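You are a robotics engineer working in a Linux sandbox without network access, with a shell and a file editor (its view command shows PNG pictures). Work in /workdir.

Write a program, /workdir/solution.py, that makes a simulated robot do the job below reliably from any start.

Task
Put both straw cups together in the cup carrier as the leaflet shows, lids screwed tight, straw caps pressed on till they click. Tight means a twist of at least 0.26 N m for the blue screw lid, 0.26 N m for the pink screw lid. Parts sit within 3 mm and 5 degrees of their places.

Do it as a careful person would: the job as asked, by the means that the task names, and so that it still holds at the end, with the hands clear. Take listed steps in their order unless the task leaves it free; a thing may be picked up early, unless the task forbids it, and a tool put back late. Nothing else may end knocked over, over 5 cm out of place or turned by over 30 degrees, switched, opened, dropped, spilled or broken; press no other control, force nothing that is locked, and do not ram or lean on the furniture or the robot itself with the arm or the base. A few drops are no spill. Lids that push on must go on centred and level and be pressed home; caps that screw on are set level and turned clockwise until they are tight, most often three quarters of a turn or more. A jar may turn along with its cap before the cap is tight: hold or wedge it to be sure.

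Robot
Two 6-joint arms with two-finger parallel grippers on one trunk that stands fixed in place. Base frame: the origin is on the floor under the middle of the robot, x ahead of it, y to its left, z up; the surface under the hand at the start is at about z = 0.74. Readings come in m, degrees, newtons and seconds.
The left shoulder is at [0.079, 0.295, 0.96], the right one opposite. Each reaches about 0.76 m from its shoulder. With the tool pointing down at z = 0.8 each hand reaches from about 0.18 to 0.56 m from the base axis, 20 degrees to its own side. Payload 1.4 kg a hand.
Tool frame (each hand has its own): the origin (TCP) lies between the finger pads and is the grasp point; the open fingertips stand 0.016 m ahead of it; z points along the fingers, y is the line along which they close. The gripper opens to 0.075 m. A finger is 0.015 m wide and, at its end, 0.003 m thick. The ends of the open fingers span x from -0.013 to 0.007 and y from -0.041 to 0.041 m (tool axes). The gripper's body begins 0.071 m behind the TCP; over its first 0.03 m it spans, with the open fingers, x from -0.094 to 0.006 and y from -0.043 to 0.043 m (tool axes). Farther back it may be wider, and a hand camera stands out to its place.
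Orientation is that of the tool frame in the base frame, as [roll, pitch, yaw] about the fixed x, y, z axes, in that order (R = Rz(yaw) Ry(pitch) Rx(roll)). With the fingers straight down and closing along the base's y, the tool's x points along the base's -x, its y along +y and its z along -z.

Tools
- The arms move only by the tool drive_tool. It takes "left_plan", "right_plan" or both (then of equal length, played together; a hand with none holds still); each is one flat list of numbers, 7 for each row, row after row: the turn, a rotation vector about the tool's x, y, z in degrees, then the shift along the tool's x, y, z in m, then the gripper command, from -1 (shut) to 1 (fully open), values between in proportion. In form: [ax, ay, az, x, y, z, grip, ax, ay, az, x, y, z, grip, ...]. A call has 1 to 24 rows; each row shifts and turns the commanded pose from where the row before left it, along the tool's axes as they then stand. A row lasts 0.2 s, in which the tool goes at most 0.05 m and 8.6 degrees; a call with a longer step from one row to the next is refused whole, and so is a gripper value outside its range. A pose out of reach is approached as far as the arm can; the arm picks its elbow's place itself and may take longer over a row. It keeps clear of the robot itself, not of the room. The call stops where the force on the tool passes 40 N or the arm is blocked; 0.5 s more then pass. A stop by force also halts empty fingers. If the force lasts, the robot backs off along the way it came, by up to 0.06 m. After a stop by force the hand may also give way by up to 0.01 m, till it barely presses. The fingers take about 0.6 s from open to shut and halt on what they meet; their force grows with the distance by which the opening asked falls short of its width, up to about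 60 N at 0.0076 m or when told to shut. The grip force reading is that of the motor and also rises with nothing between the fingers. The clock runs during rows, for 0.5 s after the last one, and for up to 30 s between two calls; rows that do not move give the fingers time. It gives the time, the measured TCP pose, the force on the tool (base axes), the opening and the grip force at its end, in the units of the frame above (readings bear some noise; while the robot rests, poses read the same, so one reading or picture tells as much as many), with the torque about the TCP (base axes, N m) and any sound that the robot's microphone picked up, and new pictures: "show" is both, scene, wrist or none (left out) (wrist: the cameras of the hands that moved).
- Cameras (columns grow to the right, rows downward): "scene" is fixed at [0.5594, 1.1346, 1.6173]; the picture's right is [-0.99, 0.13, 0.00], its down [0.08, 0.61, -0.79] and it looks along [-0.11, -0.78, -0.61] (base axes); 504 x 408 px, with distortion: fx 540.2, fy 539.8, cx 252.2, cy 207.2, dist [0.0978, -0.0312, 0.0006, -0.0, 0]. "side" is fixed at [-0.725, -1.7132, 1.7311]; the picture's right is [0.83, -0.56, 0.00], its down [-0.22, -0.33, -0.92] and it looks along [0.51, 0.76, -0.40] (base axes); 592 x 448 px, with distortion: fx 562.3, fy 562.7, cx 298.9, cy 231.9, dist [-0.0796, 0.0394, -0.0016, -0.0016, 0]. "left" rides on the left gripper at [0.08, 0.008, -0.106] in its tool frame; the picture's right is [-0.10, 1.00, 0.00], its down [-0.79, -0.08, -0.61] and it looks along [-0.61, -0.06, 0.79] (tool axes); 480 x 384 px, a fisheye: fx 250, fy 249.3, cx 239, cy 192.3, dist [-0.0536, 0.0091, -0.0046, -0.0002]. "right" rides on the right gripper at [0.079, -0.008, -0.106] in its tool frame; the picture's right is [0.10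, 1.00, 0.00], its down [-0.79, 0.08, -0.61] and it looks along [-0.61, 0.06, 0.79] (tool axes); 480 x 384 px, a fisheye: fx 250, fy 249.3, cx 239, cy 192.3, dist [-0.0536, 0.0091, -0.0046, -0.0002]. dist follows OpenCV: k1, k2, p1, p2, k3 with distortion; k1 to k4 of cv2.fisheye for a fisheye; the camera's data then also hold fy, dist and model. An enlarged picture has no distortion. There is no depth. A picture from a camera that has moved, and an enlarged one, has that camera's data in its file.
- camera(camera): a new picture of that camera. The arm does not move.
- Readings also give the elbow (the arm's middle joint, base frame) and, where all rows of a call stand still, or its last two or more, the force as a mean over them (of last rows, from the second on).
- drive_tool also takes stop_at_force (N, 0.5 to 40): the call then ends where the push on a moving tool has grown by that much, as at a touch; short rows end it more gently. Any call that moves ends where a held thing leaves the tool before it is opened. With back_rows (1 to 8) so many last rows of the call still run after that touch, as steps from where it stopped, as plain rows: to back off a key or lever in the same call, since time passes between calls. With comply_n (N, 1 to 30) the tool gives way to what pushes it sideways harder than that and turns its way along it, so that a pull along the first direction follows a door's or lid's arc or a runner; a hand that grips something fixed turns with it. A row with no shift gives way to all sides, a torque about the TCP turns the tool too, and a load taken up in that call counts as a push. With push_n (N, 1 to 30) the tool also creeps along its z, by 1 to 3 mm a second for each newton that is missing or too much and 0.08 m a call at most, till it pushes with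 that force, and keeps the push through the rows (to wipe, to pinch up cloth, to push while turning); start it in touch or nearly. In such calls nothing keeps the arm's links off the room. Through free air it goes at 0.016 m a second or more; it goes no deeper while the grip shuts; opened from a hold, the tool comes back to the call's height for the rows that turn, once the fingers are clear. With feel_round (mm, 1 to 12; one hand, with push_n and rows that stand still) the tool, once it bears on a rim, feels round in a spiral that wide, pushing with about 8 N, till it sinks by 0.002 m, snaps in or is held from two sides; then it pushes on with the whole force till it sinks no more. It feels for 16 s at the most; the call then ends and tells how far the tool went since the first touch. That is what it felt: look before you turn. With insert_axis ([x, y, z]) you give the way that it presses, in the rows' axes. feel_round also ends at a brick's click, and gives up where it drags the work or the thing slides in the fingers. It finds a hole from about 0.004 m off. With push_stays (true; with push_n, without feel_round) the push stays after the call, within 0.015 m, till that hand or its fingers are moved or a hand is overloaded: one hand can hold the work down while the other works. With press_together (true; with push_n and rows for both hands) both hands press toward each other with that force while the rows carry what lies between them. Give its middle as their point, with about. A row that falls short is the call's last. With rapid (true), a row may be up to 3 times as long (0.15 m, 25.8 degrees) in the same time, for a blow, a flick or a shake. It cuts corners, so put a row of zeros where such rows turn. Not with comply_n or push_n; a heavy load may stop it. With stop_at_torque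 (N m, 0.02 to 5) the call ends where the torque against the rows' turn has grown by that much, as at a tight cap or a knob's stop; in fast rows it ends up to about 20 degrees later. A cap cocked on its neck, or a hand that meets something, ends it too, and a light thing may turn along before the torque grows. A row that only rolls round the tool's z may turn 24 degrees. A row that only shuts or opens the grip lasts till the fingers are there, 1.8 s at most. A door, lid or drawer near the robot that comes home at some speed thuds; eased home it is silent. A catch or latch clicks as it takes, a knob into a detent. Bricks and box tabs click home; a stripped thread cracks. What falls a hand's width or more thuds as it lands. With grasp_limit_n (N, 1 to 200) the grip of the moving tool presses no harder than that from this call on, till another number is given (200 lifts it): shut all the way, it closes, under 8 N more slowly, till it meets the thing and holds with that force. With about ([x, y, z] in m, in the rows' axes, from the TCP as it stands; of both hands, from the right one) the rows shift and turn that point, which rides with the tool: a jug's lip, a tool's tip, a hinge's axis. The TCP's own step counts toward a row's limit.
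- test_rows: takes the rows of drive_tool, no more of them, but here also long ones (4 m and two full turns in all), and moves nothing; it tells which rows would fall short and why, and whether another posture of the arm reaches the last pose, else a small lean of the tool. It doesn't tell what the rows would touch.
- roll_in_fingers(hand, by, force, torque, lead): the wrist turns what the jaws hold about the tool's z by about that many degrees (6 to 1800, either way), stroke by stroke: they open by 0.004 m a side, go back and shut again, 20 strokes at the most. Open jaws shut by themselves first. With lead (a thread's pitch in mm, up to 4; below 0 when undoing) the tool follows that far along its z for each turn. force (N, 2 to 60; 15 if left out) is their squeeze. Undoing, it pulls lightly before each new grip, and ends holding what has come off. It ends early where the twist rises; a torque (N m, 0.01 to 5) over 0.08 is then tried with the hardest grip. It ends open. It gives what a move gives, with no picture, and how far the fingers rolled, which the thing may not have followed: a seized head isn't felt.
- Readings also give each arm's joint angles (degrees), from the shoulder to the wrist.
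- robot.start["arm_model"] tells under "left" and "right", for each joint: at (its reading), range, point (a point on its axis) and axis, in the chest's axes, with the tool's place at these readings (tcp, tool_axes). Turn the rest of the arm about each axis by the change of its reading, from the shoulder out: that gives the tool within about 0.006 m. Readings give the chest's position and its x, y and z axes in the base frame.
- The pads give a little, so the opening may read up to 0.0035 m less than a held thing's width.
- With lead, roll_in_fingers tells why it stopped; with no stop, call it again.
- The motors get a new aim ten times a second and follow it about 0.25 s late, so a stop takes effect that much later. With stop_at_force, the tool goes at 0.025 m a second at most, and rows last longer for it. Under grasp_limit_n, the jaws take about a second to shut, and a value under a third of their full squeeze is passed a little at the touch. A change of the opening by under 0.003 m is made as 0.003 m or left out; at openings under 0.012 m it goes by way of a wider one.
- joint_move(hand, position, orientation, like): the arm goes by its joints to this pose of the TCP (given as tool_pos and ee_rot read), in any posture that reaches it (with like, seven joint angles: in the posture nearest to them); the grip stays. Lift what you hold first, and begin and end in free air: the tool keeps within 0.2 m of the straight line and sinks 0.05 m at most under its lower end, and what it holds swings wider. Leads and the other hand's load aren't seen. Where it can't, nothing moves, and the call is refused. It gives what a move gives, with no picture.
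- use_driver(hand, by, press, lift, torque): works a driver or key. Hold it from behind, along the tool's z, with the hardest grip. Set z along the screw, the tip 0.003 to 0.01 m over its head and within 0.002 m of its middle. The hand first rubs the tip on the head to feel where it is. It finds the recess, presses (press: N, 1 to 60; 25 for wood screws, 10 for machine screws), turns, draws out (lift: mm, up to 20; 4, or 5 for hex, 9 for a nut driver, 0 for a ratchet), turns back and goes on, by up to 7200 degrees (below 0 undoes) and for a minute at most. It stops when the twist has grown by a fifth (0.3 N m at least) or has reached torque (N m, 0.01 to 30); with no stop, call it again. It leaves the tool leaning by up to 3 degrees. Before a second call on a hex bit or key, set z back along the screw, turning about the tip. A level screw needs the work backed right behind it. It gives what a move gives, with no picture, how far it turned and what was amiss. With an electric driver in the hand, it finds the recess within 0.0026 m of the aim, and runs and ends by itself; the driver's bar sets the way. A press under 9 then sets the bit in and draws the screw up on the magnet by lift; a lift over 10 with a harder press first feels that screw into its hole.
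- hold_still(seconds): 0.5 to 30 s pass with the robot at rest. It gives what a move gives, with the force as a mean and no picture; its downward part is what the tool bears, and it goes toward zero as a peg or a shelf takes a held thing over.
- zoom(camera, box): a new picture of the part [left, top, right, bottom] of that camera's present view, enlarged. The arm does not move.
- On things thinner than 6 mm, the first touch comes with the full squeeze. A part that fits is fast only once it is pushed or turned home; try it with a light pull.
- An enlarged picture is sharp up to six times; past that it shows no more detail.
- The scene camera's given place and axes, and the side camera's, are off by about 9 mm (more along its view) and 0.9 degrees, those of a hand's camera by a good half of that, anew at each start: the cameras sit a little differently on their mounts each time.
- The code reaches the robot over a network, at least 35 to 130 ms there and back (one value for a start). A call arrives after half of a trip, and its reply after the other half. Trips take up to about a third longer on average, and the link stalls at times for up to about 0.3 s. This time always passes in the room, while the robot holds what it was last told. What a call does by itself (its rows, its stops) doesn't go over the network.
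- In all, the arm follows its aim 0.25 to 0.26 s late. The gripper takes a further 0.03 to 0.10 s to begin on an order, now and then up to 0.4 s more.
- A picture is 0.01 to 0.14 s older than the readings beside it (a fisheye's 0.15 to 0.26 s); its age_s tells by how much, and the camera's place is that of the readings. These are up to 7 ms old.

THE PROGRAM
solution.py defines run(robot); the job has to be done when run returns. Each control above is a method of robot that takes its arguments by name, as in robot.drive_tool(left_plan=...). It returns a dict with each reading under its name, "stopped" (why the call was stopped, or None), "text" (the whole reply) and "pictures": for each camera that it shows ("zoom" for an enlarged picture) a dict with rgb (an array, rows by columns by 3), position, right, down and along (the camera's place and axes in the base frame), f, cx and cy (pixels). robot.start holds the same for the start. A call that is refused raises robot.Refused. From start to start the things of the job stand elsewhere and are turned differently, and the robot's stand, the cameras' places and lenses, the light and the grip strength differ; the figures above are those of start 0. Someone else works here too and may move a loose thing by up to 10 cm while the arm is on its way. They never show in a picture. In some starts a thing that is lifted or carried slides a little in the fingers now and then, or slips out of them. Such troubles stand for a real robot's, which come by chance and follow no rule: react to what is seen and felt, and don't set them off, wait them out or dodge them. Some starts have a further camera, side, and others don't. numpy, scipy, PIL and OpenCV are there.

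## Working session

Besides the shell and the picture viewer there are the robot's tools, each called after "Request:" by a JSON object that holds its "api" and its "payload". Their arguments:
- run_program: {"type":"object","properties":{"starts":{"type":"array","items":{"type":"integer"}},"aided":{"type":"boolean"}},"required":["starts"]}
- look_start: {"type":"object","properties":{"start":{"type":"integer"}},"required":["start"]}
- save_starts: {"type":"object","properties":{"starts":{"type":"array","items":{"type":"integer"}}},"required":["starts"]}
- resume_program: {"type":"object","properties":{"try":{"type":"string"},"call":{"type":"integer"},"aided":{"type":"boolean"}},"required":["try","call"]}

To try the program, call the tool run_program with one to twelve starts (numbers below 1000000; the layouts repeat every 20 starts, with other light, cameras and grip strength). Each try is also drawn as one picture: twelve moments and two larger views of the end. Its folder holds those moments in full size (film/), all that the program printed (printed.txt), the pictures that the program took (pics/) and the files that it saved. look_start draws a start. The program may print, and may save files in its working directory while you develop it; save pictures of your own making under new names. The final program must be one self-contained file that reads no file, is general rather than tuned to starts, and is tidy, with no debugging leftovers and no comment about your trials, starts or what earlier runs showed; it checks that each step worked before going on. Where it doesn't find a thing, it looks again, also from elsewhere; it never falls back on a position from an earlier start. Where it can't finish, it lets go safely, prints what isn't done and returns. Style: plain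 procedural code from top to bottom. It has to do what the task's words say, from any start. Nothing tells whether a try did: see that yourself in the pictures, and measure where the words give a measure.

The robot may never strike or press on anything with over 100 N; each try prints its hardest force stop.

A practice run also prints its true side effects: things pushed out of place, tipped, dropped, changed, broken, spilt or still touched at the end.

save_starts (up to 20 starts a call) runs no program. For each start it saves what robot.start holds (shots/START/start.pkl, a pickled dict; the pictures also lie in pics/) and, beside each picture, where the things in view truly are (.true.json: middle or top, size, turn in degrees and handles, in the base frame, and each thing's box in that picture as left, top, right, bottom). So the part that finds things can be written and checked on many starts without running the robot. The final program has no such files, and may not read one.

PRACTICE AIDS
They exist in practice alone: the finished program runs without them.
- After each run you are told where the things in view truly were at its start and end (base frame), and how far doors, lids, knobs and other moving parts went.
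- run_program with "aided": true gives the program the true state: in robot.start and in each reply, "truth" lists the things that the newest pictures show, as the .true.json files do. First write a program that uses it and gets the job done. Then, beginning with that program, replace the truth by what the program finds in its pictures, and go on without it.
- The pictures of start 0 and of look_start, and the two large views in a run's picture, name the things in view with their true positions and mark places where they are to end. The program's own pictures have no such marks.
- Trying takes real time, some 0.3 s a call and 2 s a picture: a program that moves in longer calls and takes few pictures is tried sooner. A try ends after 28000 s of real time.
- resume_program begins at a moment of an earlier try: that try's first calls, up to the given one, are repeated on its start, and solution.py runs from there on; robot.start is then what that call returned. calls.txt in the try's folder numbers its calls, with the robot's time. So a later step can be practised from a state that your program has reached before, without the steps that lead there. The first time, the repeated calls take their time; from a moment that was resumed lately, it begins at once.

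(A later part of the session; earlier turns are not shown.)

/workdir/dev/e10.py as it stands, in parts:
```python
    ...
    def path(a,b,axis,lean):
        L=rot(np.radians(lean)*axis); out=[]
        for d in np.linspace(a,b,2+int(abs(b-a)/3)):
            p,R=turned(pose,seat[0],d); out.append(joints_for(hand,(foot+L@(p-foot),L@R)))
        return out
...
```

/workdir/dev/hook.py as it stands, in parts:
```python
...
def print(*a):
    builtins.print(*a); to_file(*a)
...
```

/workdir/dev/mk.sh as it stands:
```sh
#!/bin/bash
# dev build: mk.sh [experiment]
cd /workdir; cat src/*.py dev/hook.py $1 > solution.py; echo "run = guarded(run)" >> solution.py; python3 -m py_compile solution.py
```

View /tmp/m108.png

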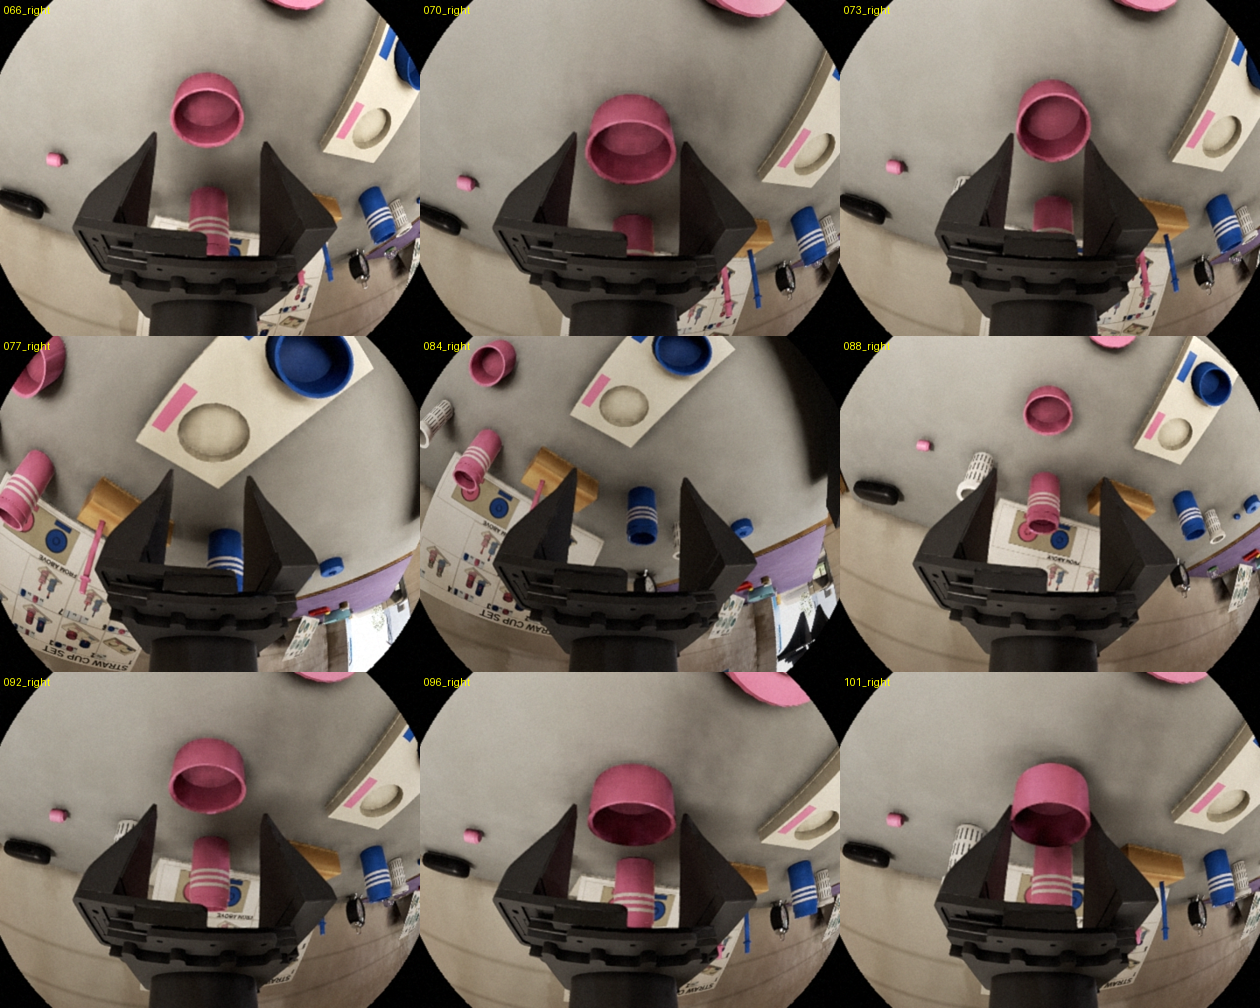

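Request:
{"api": "run_program", "payload": {"starts": [100,101,102,103]}}

```text
start 100: the program ran to its end; ended at 904 s after 755 calls; force stops 0; side effects: none; picture: runs/045_start100/film.png
truly, at the start (base frame, m): cup carrier middle [0.38, -0.088, 0.748], turned 172.0 degrees; blue bumper middle [0.427, 0.312, 0.756], turned 15.0 degrees; blue cup middle [0.524, 0.31, 0.787], turned -95.0 degrees; fruit basket middle [0.603, 0.244, 0.779], turned -90.0 degrees; blue straw middle [0.591, 0.023, 0.81], turned 10.0 degrees; pink bumper middle [0.591, -0.183, 0.756], turned -31.0 degrees; pink cup middle [0.488, 0.089, 0.787], turned -71.0 degrees; fruit basket middle [0.548, -0.292, 0.779], turned -79.0 degrees; pink straw middle [0.601, -0.037, 0.81], turned 10.0 degrees; blue screw lid middle [0.594, 0.437, 0.755], turned -153.0 degrees; blue straw cap middle [0.314, 0.149, 0.749], turned 17.0 degrees; pink screw lid middle [0.396, -0.393, 0.755], turned -80.0 degrees; pink straw cap middle [0.412, 0.016, 0.749], turned -76.0 degrees
truly, at the end (base frame, m): cup carrier middle [0.38, -0.088, 0.748], turned 172.0 degrees; blue bumper middle [0.432, -0.099, 0.761], turned -44.0 degrees; blue cup middle [0.432, -0.099, 0.796], turned 94.0 degrees; fruit basket middle [0.431, -0.099, 0.812], turned 99.0 degrees; blue straw middle [0.431, -0.099, 0.842], turned -8.0 degrees; pink bumper middle [0.33, -0.084, 0.761], turned -23.0 degrees; pink cup middle [0.33, -0.084, 0.796], turned 134.0 degrees; fruit basket middle [0.331, -0.085, 0.812], turned -166.0 degrees; pink straw middle [0.33, -0.084, 0.842], turned 6.0 degrees; blue screw lid middle [0.432, -0.099, 0.846], turned -83.0 degrees; blue straw cap middle [0.431,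 -0.099, 0.903], turned 133.0 degrees; pink screw lid middle [0.33, -0.084, 0.846], turned 88.0 degrees; pink straw cap middle [0.33, -0.085, 0.903], turned 62.0 degrees
blue bumper: it is not where it was
Both cups are together.

start 101: the program ran to its end; ended at 864 s after 743 calls; force stops 0; side effects: none; picture: runs/045_start101/film.png
truly, at the start (base frame, m): cup carrier middle [0.406, 0.04, 0.748], turned -17.0 degrees; blue bumper middle [0.489, 0.303, 0.756], turned 67.0 degrees; blue cup middle [0.38, 0.373, 0.787], turned 87.0 degrees; fruit basket middle [0.535, 0.192, 0.779], turned 84.0 degrees; blue straw middle [0.599, 0.028, 0.81], turned 9.0 degrees; pink bumper middle [0.607, -0.158, 0.756], turned -136.0 degrees; pink cup middle [0.486, -0.137, 0.787], turned 23.0 degrees; fruit basket middle [0.606, -0.324, 0.779], turned 139.0 degrees; pink straw middle [0.608, -0.032, 0.81], turned 9.0 degrees; blue screw lid middle [0.631, 0.143, 0.755], turned -156.0 degrees; blue straw cap middle [0.531, 0.44, 0.749], turned 55.0 degrees; pink screw lid middle [0.294, -0.274, 0.755], turned -70.0 degrees; pink straw cap middle [0.446, -0.283, 0.749], turned 45.0 degrees
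truly, at the end (base frame, m): cup carrier middle [0.405, 0.041, 0.748], turned -17.0 degrees; blue bumper middle [0.354, 0.059, 0.761], turned 5.0 degrees; blue cup middle [0.354, 0.059, 0.796], turned -82.0 degrees; fruit basket middle [0.354, 0.059, 0.812], turned -54.0 degrees; blue straw middle [0.354, 0.06, 0.842], turned 12.0 degrees; pink bumper middle [0.454, 0.03, 0.761], turned -138.0 degrees; pink cup middle [0.454, 0.03, 0.796], turned -70.0 degrees; fruit basket middle [0.454, 0.031, 0.812], turned 63.0 degrees; pink straw middle [0.453, 0.03, 0.842], turned 25.0 degrees; blue screw lid middle [0.354, 0.059, 0.846], turned -33.0 degrees; blue straw cap middle [0.354, 0.06, 0.903], turned 74.0 degrees; pink screw lid middle [0.454, 0.03, 0.846], turned 54.0 degrees; pink straw cap middle [0.454, 0.03, 0.903], turned -80.0 degrees
blue bumper: stopped in row 1 (left hand): the held thing left the tool; the commanded pose is now the measured one
Both cups are together.

start 102: the program ran to its end; ended at 901 s after 772 calls; force stops 0; side effects: none; picture: runs/045_start102/film.png
truly, at the start (base frame, m): cup carrier middle [0.424, -0.114, 0.748], turned -2.0 degrees; blue bumper middle [0.259, -0.053, 0.756], turned 142.0 degrees; blue cup middle [0.567, -0.008, 0.787], turned -79.0 degrees; fruit basket middle [0.404, 0.004, 0.779], turned -142.0 degrees; blue straw middle [0.612, -0.106, 0.81], turned 3.0 degrees; pink bumper middle [0.454, -0.239, 0.756], turned -73.0 degrees; pink cup middle [0.433, -0.333, 0.787], turned 56.0 degrees; fruit basket middle [0.666, -0.36, 0.779], turned -141.0 degrees; pink straw middle [0.615, -0.166, 0.81], turned 3.0 degrees; blue screw lid middle [0.412, 0.166, 0.755], turned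 -122.0 degrees; blue straw cap middle [0.601, 0.249, 0.749], turned -159.0 degrees; pink screw lid middle [0.575, -0.327, 0.755], turned -104.0 degrees; pink straw cap middle [0.524, -0.215, 0.749], turned -100.0 degrees; straw stand middle [0.614, -0.136, 0.76], turned -87.0 degrees; leaflet middle [0.78, -0.089, 0.873], turned -93.0 degrees
truly, at the end (base frame, m): cup carrier middle [0.423, -0.113, 0.748], turned -2.0 degrees; blue bumper middle [0.373, -0.109, 0.761], turned 48.0 degrees; blue cup middle [0.373, -0.109, 0.796], turned 157.0 degrees; fruit basket middle [0.373, -0.108, 0.812], turned 82.0 degrees; blue straw middle [0.372, -0.109, 0.842], turned 14.0 degrees; pink bumper middle [0.477, -0.112, 0.761], turned -89.0 degrees; pink cup middle [0.477, -0.112, 0.796], turned -39.0 degrees; fruit basket middle [0.477, -0.112, 0.812], turned 128.0 degrees; pink straw middle [0.477, -0.112, 0.842], turned 20.0 degrees; blue screw lid middle [0.373, -0.109, 0.846], turned -31.0 degrees; blue straw cap middle [0.373, -0.109, 0.903], turned 77.0 degrees; pink screw lid middle [0.477, -0.112, 0.846], turned 62.0 degrees; pink straw cap middle [0.477, -0.112, 0.903], turned 132.0 degrees
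Both cups are together.

start 103: the program ran to its end; ended at 1030 s after 860 calls; force stops 0; side effects: none; picture: runs/045_start103/film.png
truly, at the start (base frame, m): cup carrier middle [0.537, 0.113, 0.748], turned 81.0 degrees; blue bumper middle [0.281, -0.122, 0.756], turned 36.0 degrees; blue cup middle [0.7, 0.179, 0.787], turned -87.0 degrees; fruit basket middle [0.423, 0.032, 0.779], turned 52.0 degrees; blue straw middle [0.56, -0.051, 0.81], turned 3.0 degrees; pink bumper middle [0.422, -0.105, 0.756], turned -164.0 degrees; pink cup middle [0.374, -0.506, 0.787], turned 40.0 degrees; fruit basket middle [0.587, -0.459, 0.779], turned 176.0 degrees; pink straw middle [0.562, -0.111, 0.81], turned 3.0 degrees; blue screw lid middle [0.323, -0.001, 0.755], turned -92.0 degrees; blue straw cap middle [0.574, 0.355, 0.749], turned -110.0 degrees; pink screw lid middle [0.359, -0.232, 0.755], turned 168.0 degrees; pink straw cap middle [0.547, -0.28, 0.749], turned 133.0 degrees; straw stand middle [0.561, -0.081, 0.76], turned -87.0 degrees
truly, at the end (base frame, m): cup carrier middle [0.539, 0.112, 0.748], turned 82.0 degrees; blue bumper middle [0.528, 0.06, 0.761], turned 30.0 degrees; blue cup middle [0.528, 0.06, 0.796], turned 107.0 degrees; fruit basket middle [0.529, 0.059, 0.812], turned -94.0 degrees; blue straw middle [0.528, 0.06, 0.842], turned 16.0 degrees; pink bumper middle [0.545, 0.165, 0.761], turned -153.0 degrees; pink cup middle [0.546, 0.165, 0.796], turned -39.0 degrees; fruit basket middle [0.546, 0.165, 0.812], turned 110.0 degrees; pink straw middle [0.545, 0.165, 0.842], turned 36.0 degrees; blue screw lid middle [0.528, 0.06, 0.846], turned 33.0 degrees; blue straw cap middle [0.528, 0.06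, 0.903], turned -126.0 degrees; pink screw lid middle [0.546, 0.165, 0.846], turned -7.0 degrees; pink straw cap middle [0.546, 0.165, 0.903], turned -139.0 degrees
Both cups are together.
```

```bash
cd /workdir; python3 - <<'P'
from PIL import Image,ImageDraw
rs=['044_start107','045_start100','045_start101','045_start102','045_start103']
im=Image.new('RGB',(1500,800))
for i,r in enumerate(rs):
    a=Image.open(f'runs/{r}/film.png').convert('RGB').crop((70,600,570,1000)); ImageDraw.Draw(a).text((4,4),r,fill='white'); im.paste(a,(500*(i%3),400*(i//3)))
im.save('/tmp/ends.png')
P
```

```text
(no output)
```

View /tmp/ends.png

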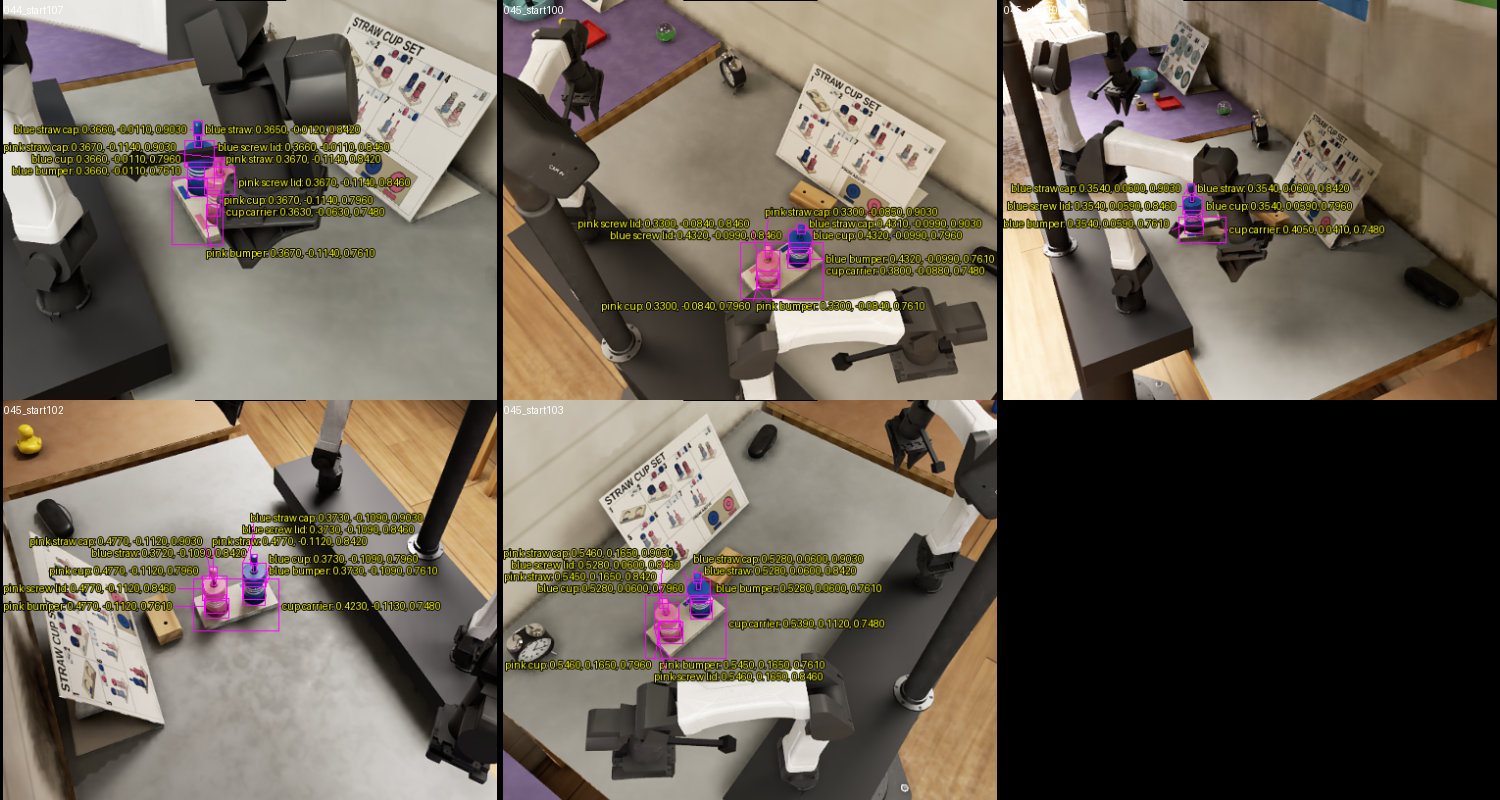

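Request:
{"api": "run_program", "payload": {"starts": [104,105,106,109]}}

```text
start 104: the program ran to its end; ended at 886 s after 759 calls; force stops 0; side effects: none; picture: runs/046_start104/film.png
truly, at the start (base frame, m): cup carrier middle [0.31, -0.115, 0.748], turned -76.0 degrees; blue bumper middle [0.557, 0.044, 0.756], turned -40.0 degrees; blue cup middle [0.495, 0.16, 0.787], turned 47.0 degrees; fruit basket middle [0.357, 0.058, 0.779], turned 23.0 degrees; blue straw middle [0.461, -0.091, 0.81], turned -24.0 degrees; pink bumper middle [0.489, -0.531, 0.756], turned -108.0 degrees; pink cup middle [0.496, -0.353, 0.787], turned -47.0 degrees; fruit basket middle [0.565, -0.202, 0.779], turned -106.0 degrees; pink straw middle [0.437, -0.146, 0.81], turned -24.0 degrees; blue screw lid middle [0.481, 0.332, 0.755], turned -152.0 degrees; blue straw cap middle [0.333, 0.125, 0.749], turned 173.0 degrees; pink screw lid middle [0.341, -0.284, 0.755], turned 74.0 degrees; pink straw cap middle [0.457, -0.275, 0.749], turned -161.0 degrees; straw stand middle [0.449, -0.119, 0.76], turned -114.0 degrees; leaflet middle [0.759, -0.142, 0.873], turned -96.0 degrees
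truly, at the end (base frame, m): cup carrier middle [0.309, -0.116, 0.748], turned -77.0 degrees; blue bumper middle [0.302, -0.066, 0.761], turned -89.0 degrees; blue cup middle [0.302, -0.066, 0.796], turned -124.0 degrees; fruit basket middle [0.302, -0.067, 0.812], turned -117.0 degrees; blue straw middle [0.301, -0.066, 0.842], turned -8.0 degrees; pink bumper middle [0.324, -0.165, 0.761], turned -77.0 degrees; pink cup middle [0.324, -0.164, 0.796], turned -140.0 degrees; fruit basket middle [0.323, -0.164, 0.812], turned 144.0 degrees; pink straw middle [0.323, -0.165, 0.842], turned -13.0 degrees; blue screw lid middle [0.302, -0.066, 0.846], turned -75.0 degrees; blue straw cap middle [0.302, -0.066, 0.903], turned 120.0 degrees; pink screw lid middle [0.324, -0.164, 0.846], turned -148.0 degrees; pink straw cap middle [0.324, -0.164, 0.903], turned -103.0 degrees
Both cups are together.

start 105: the program ran to its end; ended at 946 s after 810 calls; force stops 0; side effects: none; picture: runs/046_start105/film.png
truly, at the start (base frame, m): cup carrier middle [0.452, -0.14, 0.748], turned -90.0 degrees; blue bumper middle [0.394, 0.027, 0.756], turned 171.0 degrees; blue cup middle [0.245, -0.013, 0.787], turned -27.0 degrees; fruit basket middle [0.591, 0.222, 0.779], turned -90.0 degrees; blue straw middle [0.555, -0.178, 0.81], turned 13.0 degrees; pink bumper middle [0.392, -0.474, 0.756], turned 13.0 degrees; pink cup middle [0.494, -0.336, 0.787], turned -178.0 degrees; fruit basket middle [0.351, -0.365, 0.779], turned -154.0 degrees; pink straw middle [0.569, -0.237, 0.81], turned 13.0 degrees; blue screw lid middle [0.434, 0.191, 0.755], turned 141.0 degrees; blue straw cap middle [0.594, -0.058, 0.749], turned 21.0 degrees; pink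 screw lid middle [0.32, -0.282, 0.755], turned -159.0 degrees; pink straw cap middle [0.717, -0.339, 0.749], turned 11.0 degrees; straw stand middle [0.562, -0.208, 0.76], turned -77.0 degrees
truly, at the end (base frame, m): cup carrier middle [0.451, -0.14, 0.748], turned -90.0 degrees; blue bumper middle [0.454, -0.089, 0.761], turned 142.0 degrees; blue cup middle [0.454, -0.089, 0.796], turned 133.0 degrees; fruit basket middle [0.454, -0.088, 0.812], turned 119.0 degrees; blue straw middle [0.454, -0.089, 0.842], turned 27.0 degrees; pink bumper middle [0.455, -0.193, 0.761], turned 40.0 degrees; pink cup middle [0.456, -0.193, 0.796], turned 70.0 degrees; fruit basket middle [0.456, -0.193, 0.812], turned 108.0 degrees; pink straw middle [0.455, -0.193, 0.842], turned 25.0 degrees; blue screw lid middle [0.454, -0.089, 0.846], turned -111.0 degrees; blue straw cap middle [0.454, -0.089, 0.903], turned 152.0 degrees; pink screw lid middle [0.456, -0.193, 0.846], turned -37.0 degrees; pink straw cap middle [0.456, -0.193, 0.903], turned -95.0 degrees
blue basket: it is not where it was
Both cups are together.

start 106: the program ran to its end; ended at 2037 s after 2162 calls; force stops 0; side effects: none; picture: runs/046_start106/film.png
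truly, at the start (base frame, m): cup carrier middle [0.32, -0.143, 0.748], turned -121.0 degrees; blue bumper middle [0.503, 0.133, 0.756], turned 116.0 degrees; blue cup middle [0.614, -0.022, 0.787], turned -85.0 degrees; fruit basket middle [0.304, 0.034, 0.779], turned -144.0 degrees; blue straw middle [0.532, -0.097, 0.81], turned 0.0 degrees; pink bumper middle [0.428, -0.318, 0.756], turned 32.0 degrees; pink cup middle [0.568, -0.269, 0.787], turned 7.0 degrees; fruit basket middle [0.467, -0.232, 0.779], turned -71.0 degrees; pink straw middle [0.532, -0.157, 0.81], turned 0.0 degrees; blue screw lid middle [0.41, 0.145, 0.755], turned 66.0 degrees; blue straw cap middle [0.59, 0.068, 0.749], turned -8.0 degrees; pink screw lid middle [0.613, -0.427, 0.755], turned 53.0 degrees; pink straw cap middle [0.487, -0.493, 0.749], turned -83.0 degrees; straw stand middle [0.532, -0.127, 0.76], turned -90.0 degrees
truly, at the end (base frame, m): cup carrier middle [0.29, -0.14, 0.748], turned -130.0 degrees; blue bumper middle [0.325, -0.102, 0.761], turned -41.0 degrees; blue cup middle [0.325, -0.103, 0.796], turned 128.0 degrees; fruit basket middle [0.325, -0.103, 0.812], turned 60.0 degrees; blue straw middle [0.324, -0.103, 0.842], turned 3.0 degrees; pink bumper middle [0.26, -0.183, 0.761], turned 160.0 degrees; pink cup middle [0.26, -0.184, 0.796], turned 68.0 degrees; fruit basket middle [0.26, -0.184, 0.812], turned -178.0 degrees; pink straw middle [0.259, -0.184, 0.842], turned 16.0 degrees; blue screw lid middle [0.325, -0.103, 0.846], turned 172.0 degrees; blue straw cap middle [0.325, -0.103, 0.903], turned -150.0 degrees; pink screw lid middle [0.26, -0.184, 0.846], turned -79.0 degrees; pink straw cap middle [0.26, -0.184, 0.903], turned -75.0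 degrees
blue bumper: out of the left hand's reach
pink cup: it is not where it was
pink cup: out of reach, approached as far as the arm can: row 1 (row 1: the arm would meet the robot's body; short by 0.01 m and 2.0 degrees)
pink cup: it does not go in
pink cup: it is not where it was
pink cup: it does not go in
pink cup: it does not go in
pink cup: it does not go in
pink cup: it does not go in
pink cup: it is not where it was
Both cups are together.

start 109: the program ran to its end; ended at 903 s after 761 calls; force stops 0; side effects: none; picture: runs/046_start109/film.png
truly, at the start (base frame, m): cup carrier middle [0.4, -0.097, 0.748], turned 24.0 degrees; blue bumper middle [0.251, 0.07, 0.756], turned 156.0 degrees; blue cup middle [0.471, 0.126, 0.787], turned 91.0 degrees; fruit basket middle [0.58, 0.057, 0.779], turned -122.0 degrees; blue straw middle [0.614, -0.034, 0.81], turned -6.0 degrees; pink bumper middle [0.432, -0.276, 0.756], turned -108.0 degrees; pink cup middle [0.586, -0.182, 0.787], turned -1.0 degrees; fruit basket middle [0.479, -0.493, 0.779], turned -170.0 degrees; pink straw middle [0.609, -0.093, 0.81], turned -6.0 degrees; blue screw lid middle [0.36, 0.247, 0.755], turned 81.0 degrees; blue straw cap middle [0.394, 0.019, 0.749], turned 49.0 degrees; pink screw lid middle [0.655, -0.368, 0.755], turned 156.0 degrees; pink straw cap middle [0.508, -0.305, 0.749], turned 99.0 degrees; straw stand middle [0.612, -0.064, 0.76], turned -96.0 degrees
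truly, at the end (base frame, m): cup carrier middle [0.399, -0.098, 0.748], turned 24.0 degrees; blue bumper middle [0.35, -0.114, 0.761], turned 80.0 degrees; blue cup middle [0.351, -0.114, 0.796], turned -61.0 degrees; fruit basket middle [0.351, -0.114, 0.812], turned 90.0 degrees; blue straw middle [0.35, -0.114, 0.842], turned -15.0 degrees; pink bumper middle [0.446, -0.073, 0.761], turned -98.0 degrees; pink cup middle [0.447, -0.073, 0.796], turned -110.0 degrees; fruit basket middle [0.446, -0.074, 0.812], turned 128.0 degrees; pink straw middle [0.446, -0.074, 0.842], turned 11.0 degrees; blue screw lid middle [0.351, -0.114, 0.846], turned 174.0 degrees; blue straw cap middle [0.351, -0.114, 0.903], turned -143.0 degrees; pink screw lid middle [0.447, -0.073, 0.846], turned -34.0 degrees; pink straw cap middle [0.447, -0.073, 0.903], turned -135.0 degrees
Both cups are together.
```

```bash
cd /workdir; md5sum solution.py final_v13.py; cat runs/046_start106/printed.txt; ls runs/046_start106/pics | grep -c png
```

```text
aa55f8266657d6fa04f795571b76e882  solution.py
aa55f8266657d6fa04f795571b76e882  final_v13.py
blue bumper: out of the left hand's reach
pink cup: it is not where it was
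pink cup: out of reach, approached as far as the arm can: row 1 (row 1: the arm would meet the robot's body; short by 0.01 m and 2.0 degrees)
pink cup: it does not go in
pink cup: it is not where it was
pink cup: it does not go in
pink cup: it does not go in
pink cup: it does not go in
pink cup: it does not go in
pink cup: it is not where it was
Both cups are together.
997
```

View /workdir/runs/046_start106/film.png

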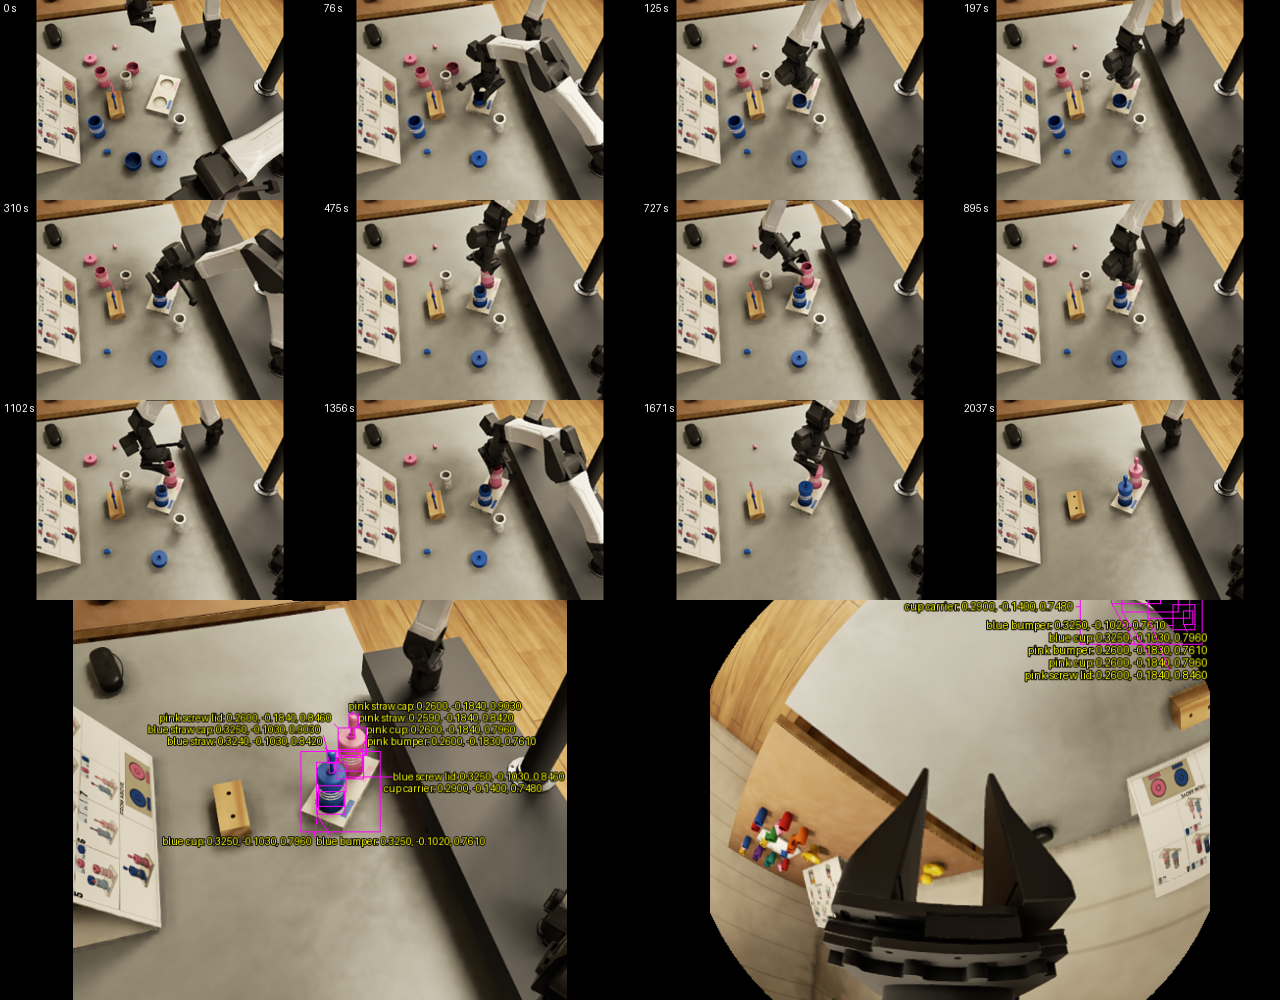

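```bash
cd /workdir/runs/046_start106; python3 - <<'P'
from PIL import Image,ImageDraw
import glob,json,os
fs=sorted(glob.glob('pics/*_right.png')+glob.glob('pics/*_left.png'),key=lambda f:int(os.path.basename(f).split('_')[0]))
cams=[l.split() for l in open('calls.txt') if l.split()[-1]=='camera']
fs=[f for f in fs if not os.path.basename(f).startswith('000')]
print(len(fs),len(cams))
t=[float(c[1]) for c in cams]
import pickle; pickle.dump((fs,cams),open('/tmp/idx106.pkl','wb'))
want=[100,108,115,125,140,170,200,240,262,330,345,360,400,475,600,727,895,1102,1250,1340]
im=Image.new('RGB',(1600,1024))
for i,w in enumerate(want):
    k=min(range(len(t)),key=lambda j:abs(t[j]-w))
    a=Image.open(fs[k]).convert('RGB').resize((320,256)); ImageDraw.Draw(a).text((4,4),f'{t[k]} {os.path.basename(fs[k])} c{cams[k][0]}',fill='yellow'); im.paste(a,(320*(i%5),256*(i//5)))
im.save('/tmp/m106.png')
P
```

```text
517 517
```

View /tmp/m106.png

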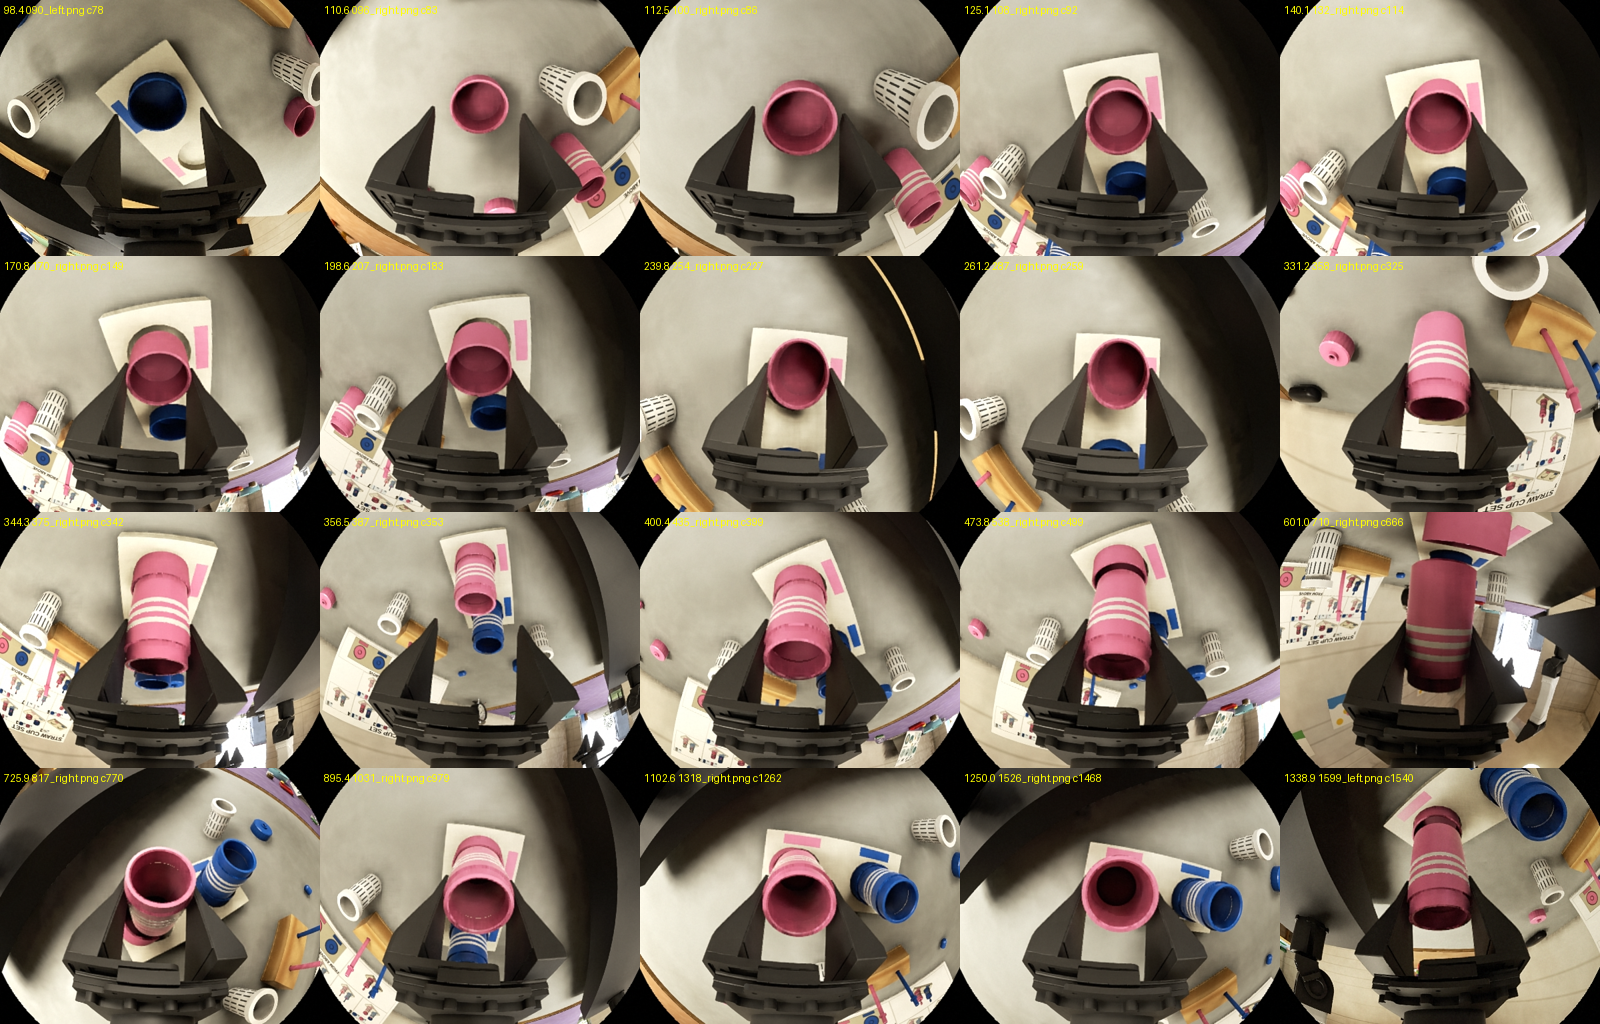

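```bash
cd /workdir; cat dev/load.py | head -60; grep -n "def calibrate_camera" -B42 -A48 src/b_vision.py | grep -v "^--" | cut -c1-170; cat runs/046_start106/pics/375_right.json | tr -d ' \n' | cut -c1-500
```

```text
import sys,glob,pickle,json,time
sys.path.insert(0,'/workdir/dev')
for _f in sorted(glob.glob('/workdir/src/*.py')): exec(compile(open(_f).read(),_f,'exec'))
from mont import mont
exec(open('/workdir/dev/common.py').read())
V='-v' in sys.argv
def trace(*a):
    if V: print(*a)
def truth_of(start):
    seen={}
    for f in glob.glob(f'/workdir/shots/{start%20}/pics/*.true.json'):
        for t in json.load(open(f))['things']: seen[(t['name'],tuple(t['centre']))]=t
    return from_truth([seen[k] for k in sorted(seen)])
def set_state(s):
    things.clear(); things.update(s['things']); arms.update(s['arms']); errors.clear(); learn(s['fixes'])
    for t in things.values(): t.setdefault('home',False); t.setdefault('turned',0); t.setdefault('pressed',0); t.setdefault('tried',[])
    for a in arms.values(): a.setdefault('watching',False)

import types
_m=types.ModuleType('gripmod'); _m.Grip=Grip; Grip.__module__='gripmod'; sys.modules['gripmod']=_m
np.set_printoptions(precision=2,suppress=True,linewidth=190,legacy='1.25')
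403-            turn = rot(twist[:3])
404-            item["pose"] = pivot + twist[3:] + turn @ (item["pose"][0] - pivot), turn @ item["pose"][1]
405-            if rides:
406-                item["pose"] = compose(views[0]["tool"], compose(inverse(before), item["pose"]))
407-    fitting = (weight > 0) & (abs(offset - J @ step) < 1)
408-    for key, which in (("shown", group), ("fitting", group[fitting])):
409-        for item, counts in zip(items, np.bincount(which, minlength=len(items) * len(views)).reshape(len(items), -1)):
410-            item[key] = counts
411-    return np.linalg.inv(information)[:last, :last]
412-
413-
414-def support(item):
415-    return item["fitting"].sum() / max(1, item["shown"].sum())
416-
417-
418-def finger_edges(gap):
419-    rows = []
420-    for side in (-1, 1):
421-        corners = finger_points(FINGER_EDGE, gap, side)
422-        inside = corners[[0, 1, 3, 4]].mean(0)
423-        for a, b, count in zip(corners, corners[1:], (24, 6, 10, 24)):
424-            points = a + np.outer((np.arange(count) + 0.5) / count, b - a)
425-            rows.append(np.c_[points, np.tile(unit(b - a), (count, 1)), points - inside])
426-    rows = np.vstack(rows)
427-    return rows[:, :3], rows[:, 3:6], rows[:, 6:], np.full(len(rows), CHANNEL["white"]), np.zeros(len(rows), bool)
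428-
429-
430-def fit_fingers(picture, mount, shift):
431-    """Fit a camera's place to the outline of its open fingers, starting from a shift of it. Returns the fit's merit and the place."""
432-    edges, total = finger_edges(WIDE_OPEN), np.r_[0, 0, 0, mount[1] @ shift]
433-    prior = np.diag(np.r_[np.radians([0.35] * 3), [0.004] * 3] ** -2.0)
434-    mount = twisted(mount, total)
435-    for reach in narrowing(12):
436-        seen, offset, strength, slope = measure(picture, mount, edges, reach)
437-        J, step = -leverage(edges[0][seen], slope, mount[0]), np.zeros(6)
438-        for width in (1, 0.6, 0.4, 0.3):
439-            weight = strength / (1 + ((offset - J @ step) / (width * reach)) ** 2) / (0.25 * reach) ** 2
440-            step = np.linalg.solve(J.T @ (J * weight[:, None]) + prior, J.T @ (weight * offset) - prior @ total)
441-        mount, total = twisted(mount, step), total + step
442-    return np.mean(strength * (abs(offset) < 1)) - total @ prior @ total / 500, mount
443-
444-
445:def calibrate_camera(hand, pictures):
446-    """Find a camera's colour cast, and its true place on the hand. Returns whether the fingers show as they should."""
447-    mount, fits = nominal_mount(hand), []
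448-    free = free_pixels(pictures[0], mount, WIDE_OPEN)
449-    free[170:] = False
450-    grey = np.median(np.concatenate([picture["rgb"][free] for picture in pictures]), axis=0)
451-    arms[hand]["balance"] = (grey.mean() / grey).astype(np.float32)
452-    for image in np.percentile([picture["rgb"] for picture in pictures], (100, 60), axis=0):
453-        image = cv2.GaussianBlur(np.minimum(image, 0.8 * grey.mean()).astype(np.float32), (0, 0), 0.7)
454-        picture = dict(pictures[0], image=image, free=np.ones(free.shape, bool))
455-        fits += [fit_fingers(picture, mount, np.array([right, down, 0]) / 1000) for right in (-6, 0, 6) for down in (-12, -6, 0, 6, 12)]
456-    score, arms[hand]["mount"] = max(fits, key=lambda option: option[0])
457-    trace("camera", hand, round(score, 2), 1000 * (arms[hand]["mount"][0] - mount[0]))
458-    return score > 0.8
{"position":[0.2501,-0.2944,0.9087],"right":[-0.8962,0.441,0.0486],"down":[0.2833,0.4843,0.8278],"along":[0.3415,0.7557,-0.5589],"f":250.0,"cx":239.0,"cy":192.3,"fy":249.3,"dist":[-0.0536,0.0091,-0.0046,-0.0002],"model":"fisheye","age_s":0.213}
```

```bash
cd /workdir; echo "DEV['limit']=185; DEV['most']=4" > dev/e24.py; dev/mk.sh dev/e24.py
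```

```text
(no output)
```

Request:
{"api": "run_program", "payload": {"starts": [106], "aided": true}}

```text
start 106: the program crashed; ended at 186 s after 172 calls; force stops 0; side effects: none; picture: runs/047_start106/film.png
truly, at the start (base frame, m): cup carrier middle [0.32, -0.143, 0.748], turned -121.0 degrees; blue bumper middle [0.503, 0.133, 0.756], turned 116.0 degrees; blue cup middle [0.614, -0.022, 0.787], turned -85.0 degrees; fruit basket middle [0.304, 0.034, 0.779], turned -144.0 degrees; blue straw middle [0.532, -0.097, 0.81], turned 0.0 degrees; pink bumper middle [0.428, -0.318, 0.756], turned 32.0 degrees; pink cup middle [0.568, -0.269, 0.787], turned 7.0 degrees; fruit basket middle [0.467, -0.232, 0.779], turned -71.0 degrees; pink straw middle [0.532, -0.157, 0.81], turned 0.0 degrees; blue screw lid middle [0.41, 0.145, 0.755], turned 66.0 degrees; blue straw cap middle [0.59, 0.068, 0.749], turned -8.0 degrees; pink screw lid middle [0.613, -0.427, 0.755], turned 53.0 degrees; pink straw cap middle [0.487, -0.493, 0.749], turned -83.0 degrees; straw stand middle [0.532, -0.127, 0.76], turned -90.0 degrees
truly, at the end (base frame, m): cup carrier middle [0.32, -0.143, 0.748], turned -121.0 degrees; blue bumper middle [0.35, -0.101, 0.761], turned 72.0 degrees; blue cup middle [0.614, -0.022, 0.787], turned -85.0 degrees; fruit basket middle [0.304, 0.034, 0.779], turned -144.0 degrees; blue straw middle [0.532, -0.097, 0.81], turned 0.0 degrees; pink bumper middle [0.296, -0.189, 0.761], turned 149.0 degrees; pink cup middle [0.568, -0.269, 0.787], turned 7.0 degrees; fruit basket middle [0.467, -0.232, 0.779], turned -71.0 degrees; pink straw middle [0.532, -0.157, 0.81], turned 0.0 degrees; blue screw lid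 middle [0.41, 0.145, 0.755], turned 66.0 degrees; blue straw cap middle [0.59, 0.068, 0.749], turned -8.0 degrees; pink screw lid middle [0.613, -0.427, 0.755], turned 53.0 degrees; pink straw cap middle [0.487, -0.493, 0.749], turned -83.0 degrees; straw stand middle [0.532, -0.127, 0.76], turned -90.0 degrees; leaflet middle [0.785, -0.12, 0.873], turned -90.0 degrees; alarm clock middle [0.777, 0.361, 0.816], turned -102.0 degrees
Traceback (most recent call last):
  File "solution.py", line 2472, in run
    try: f(robot)
         ~^^^^^^^
  File "solution.py", line 2407, in run
    if BASE[name] in ["carrier", *done] and persist(robot, name, advance):
                                            ~~~~~~~^^^^^^^^^^^^^^^^^^^^^^
  File "solution.py", line 2376, in persist
    done, troubles = step(robot, name, troubles >= 3), 0
                     ~~~~^^^^^^^^^^^^^^^^^^^^^^^^^^^^
  File "solution.py", line 2325, in advance
    pick(robot, name, grip, spin)
    ~~~~^^^^^^^^^^^^^^^^^^^^^^^^^
  File "solution.py", line 1971, in pick
    approach(robot, name, grip, spin)
    ~~~~~~~~^^^^^^^^^^^^^^^^^^^^^^^^^
  File "solution.py", line 1943, in approach
    reach(robot, hand, over(0))
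    ~~~~~^^^^^^^^^^^^^^^^^^^^^^
  File "solution.py", line 1884, in reach
    move(robot, hand, goal)
    ~~~~^^^^^^^^^^^^^^^^^^^
  File "solution.py", line 952, in move
    move_freely(robot, {hand: line(hand, goal)}, speed, still)
    ~~~~~~~~~~~^^^^^^^^^^^^^^^^^^^^^^^^^^^^^^^^^^^^^^^^^^^^^^^
  File "solution.py", line 945, in move_freely
    follow(robot, paths, speed, still)
    ~~~~~~^^^^^^^^^^^^^^^^^^^^^^^^^^^^
  File "solution.py", line 921, in follow
    send(robot, aims, still)
    ~~~~^^^^^^^^^^^^^^^^^^^^
  File "solution.py", line 877, in send
    reply = robot.drive_tool(**{hand + "_plan": rows_through(series[first:first + 25], arms[hand]["grip"])
  File "solution.py", line 2449, in call
    if DEV['t']>DEV['limit'] or DEV['troubles']>DEV['most']: raise RuntimeError('dev limit')
                                                             ^^^^^^^^^^^^^^^^^^^^^^^^^^^^^^^
RuntimeError: dev limit
```

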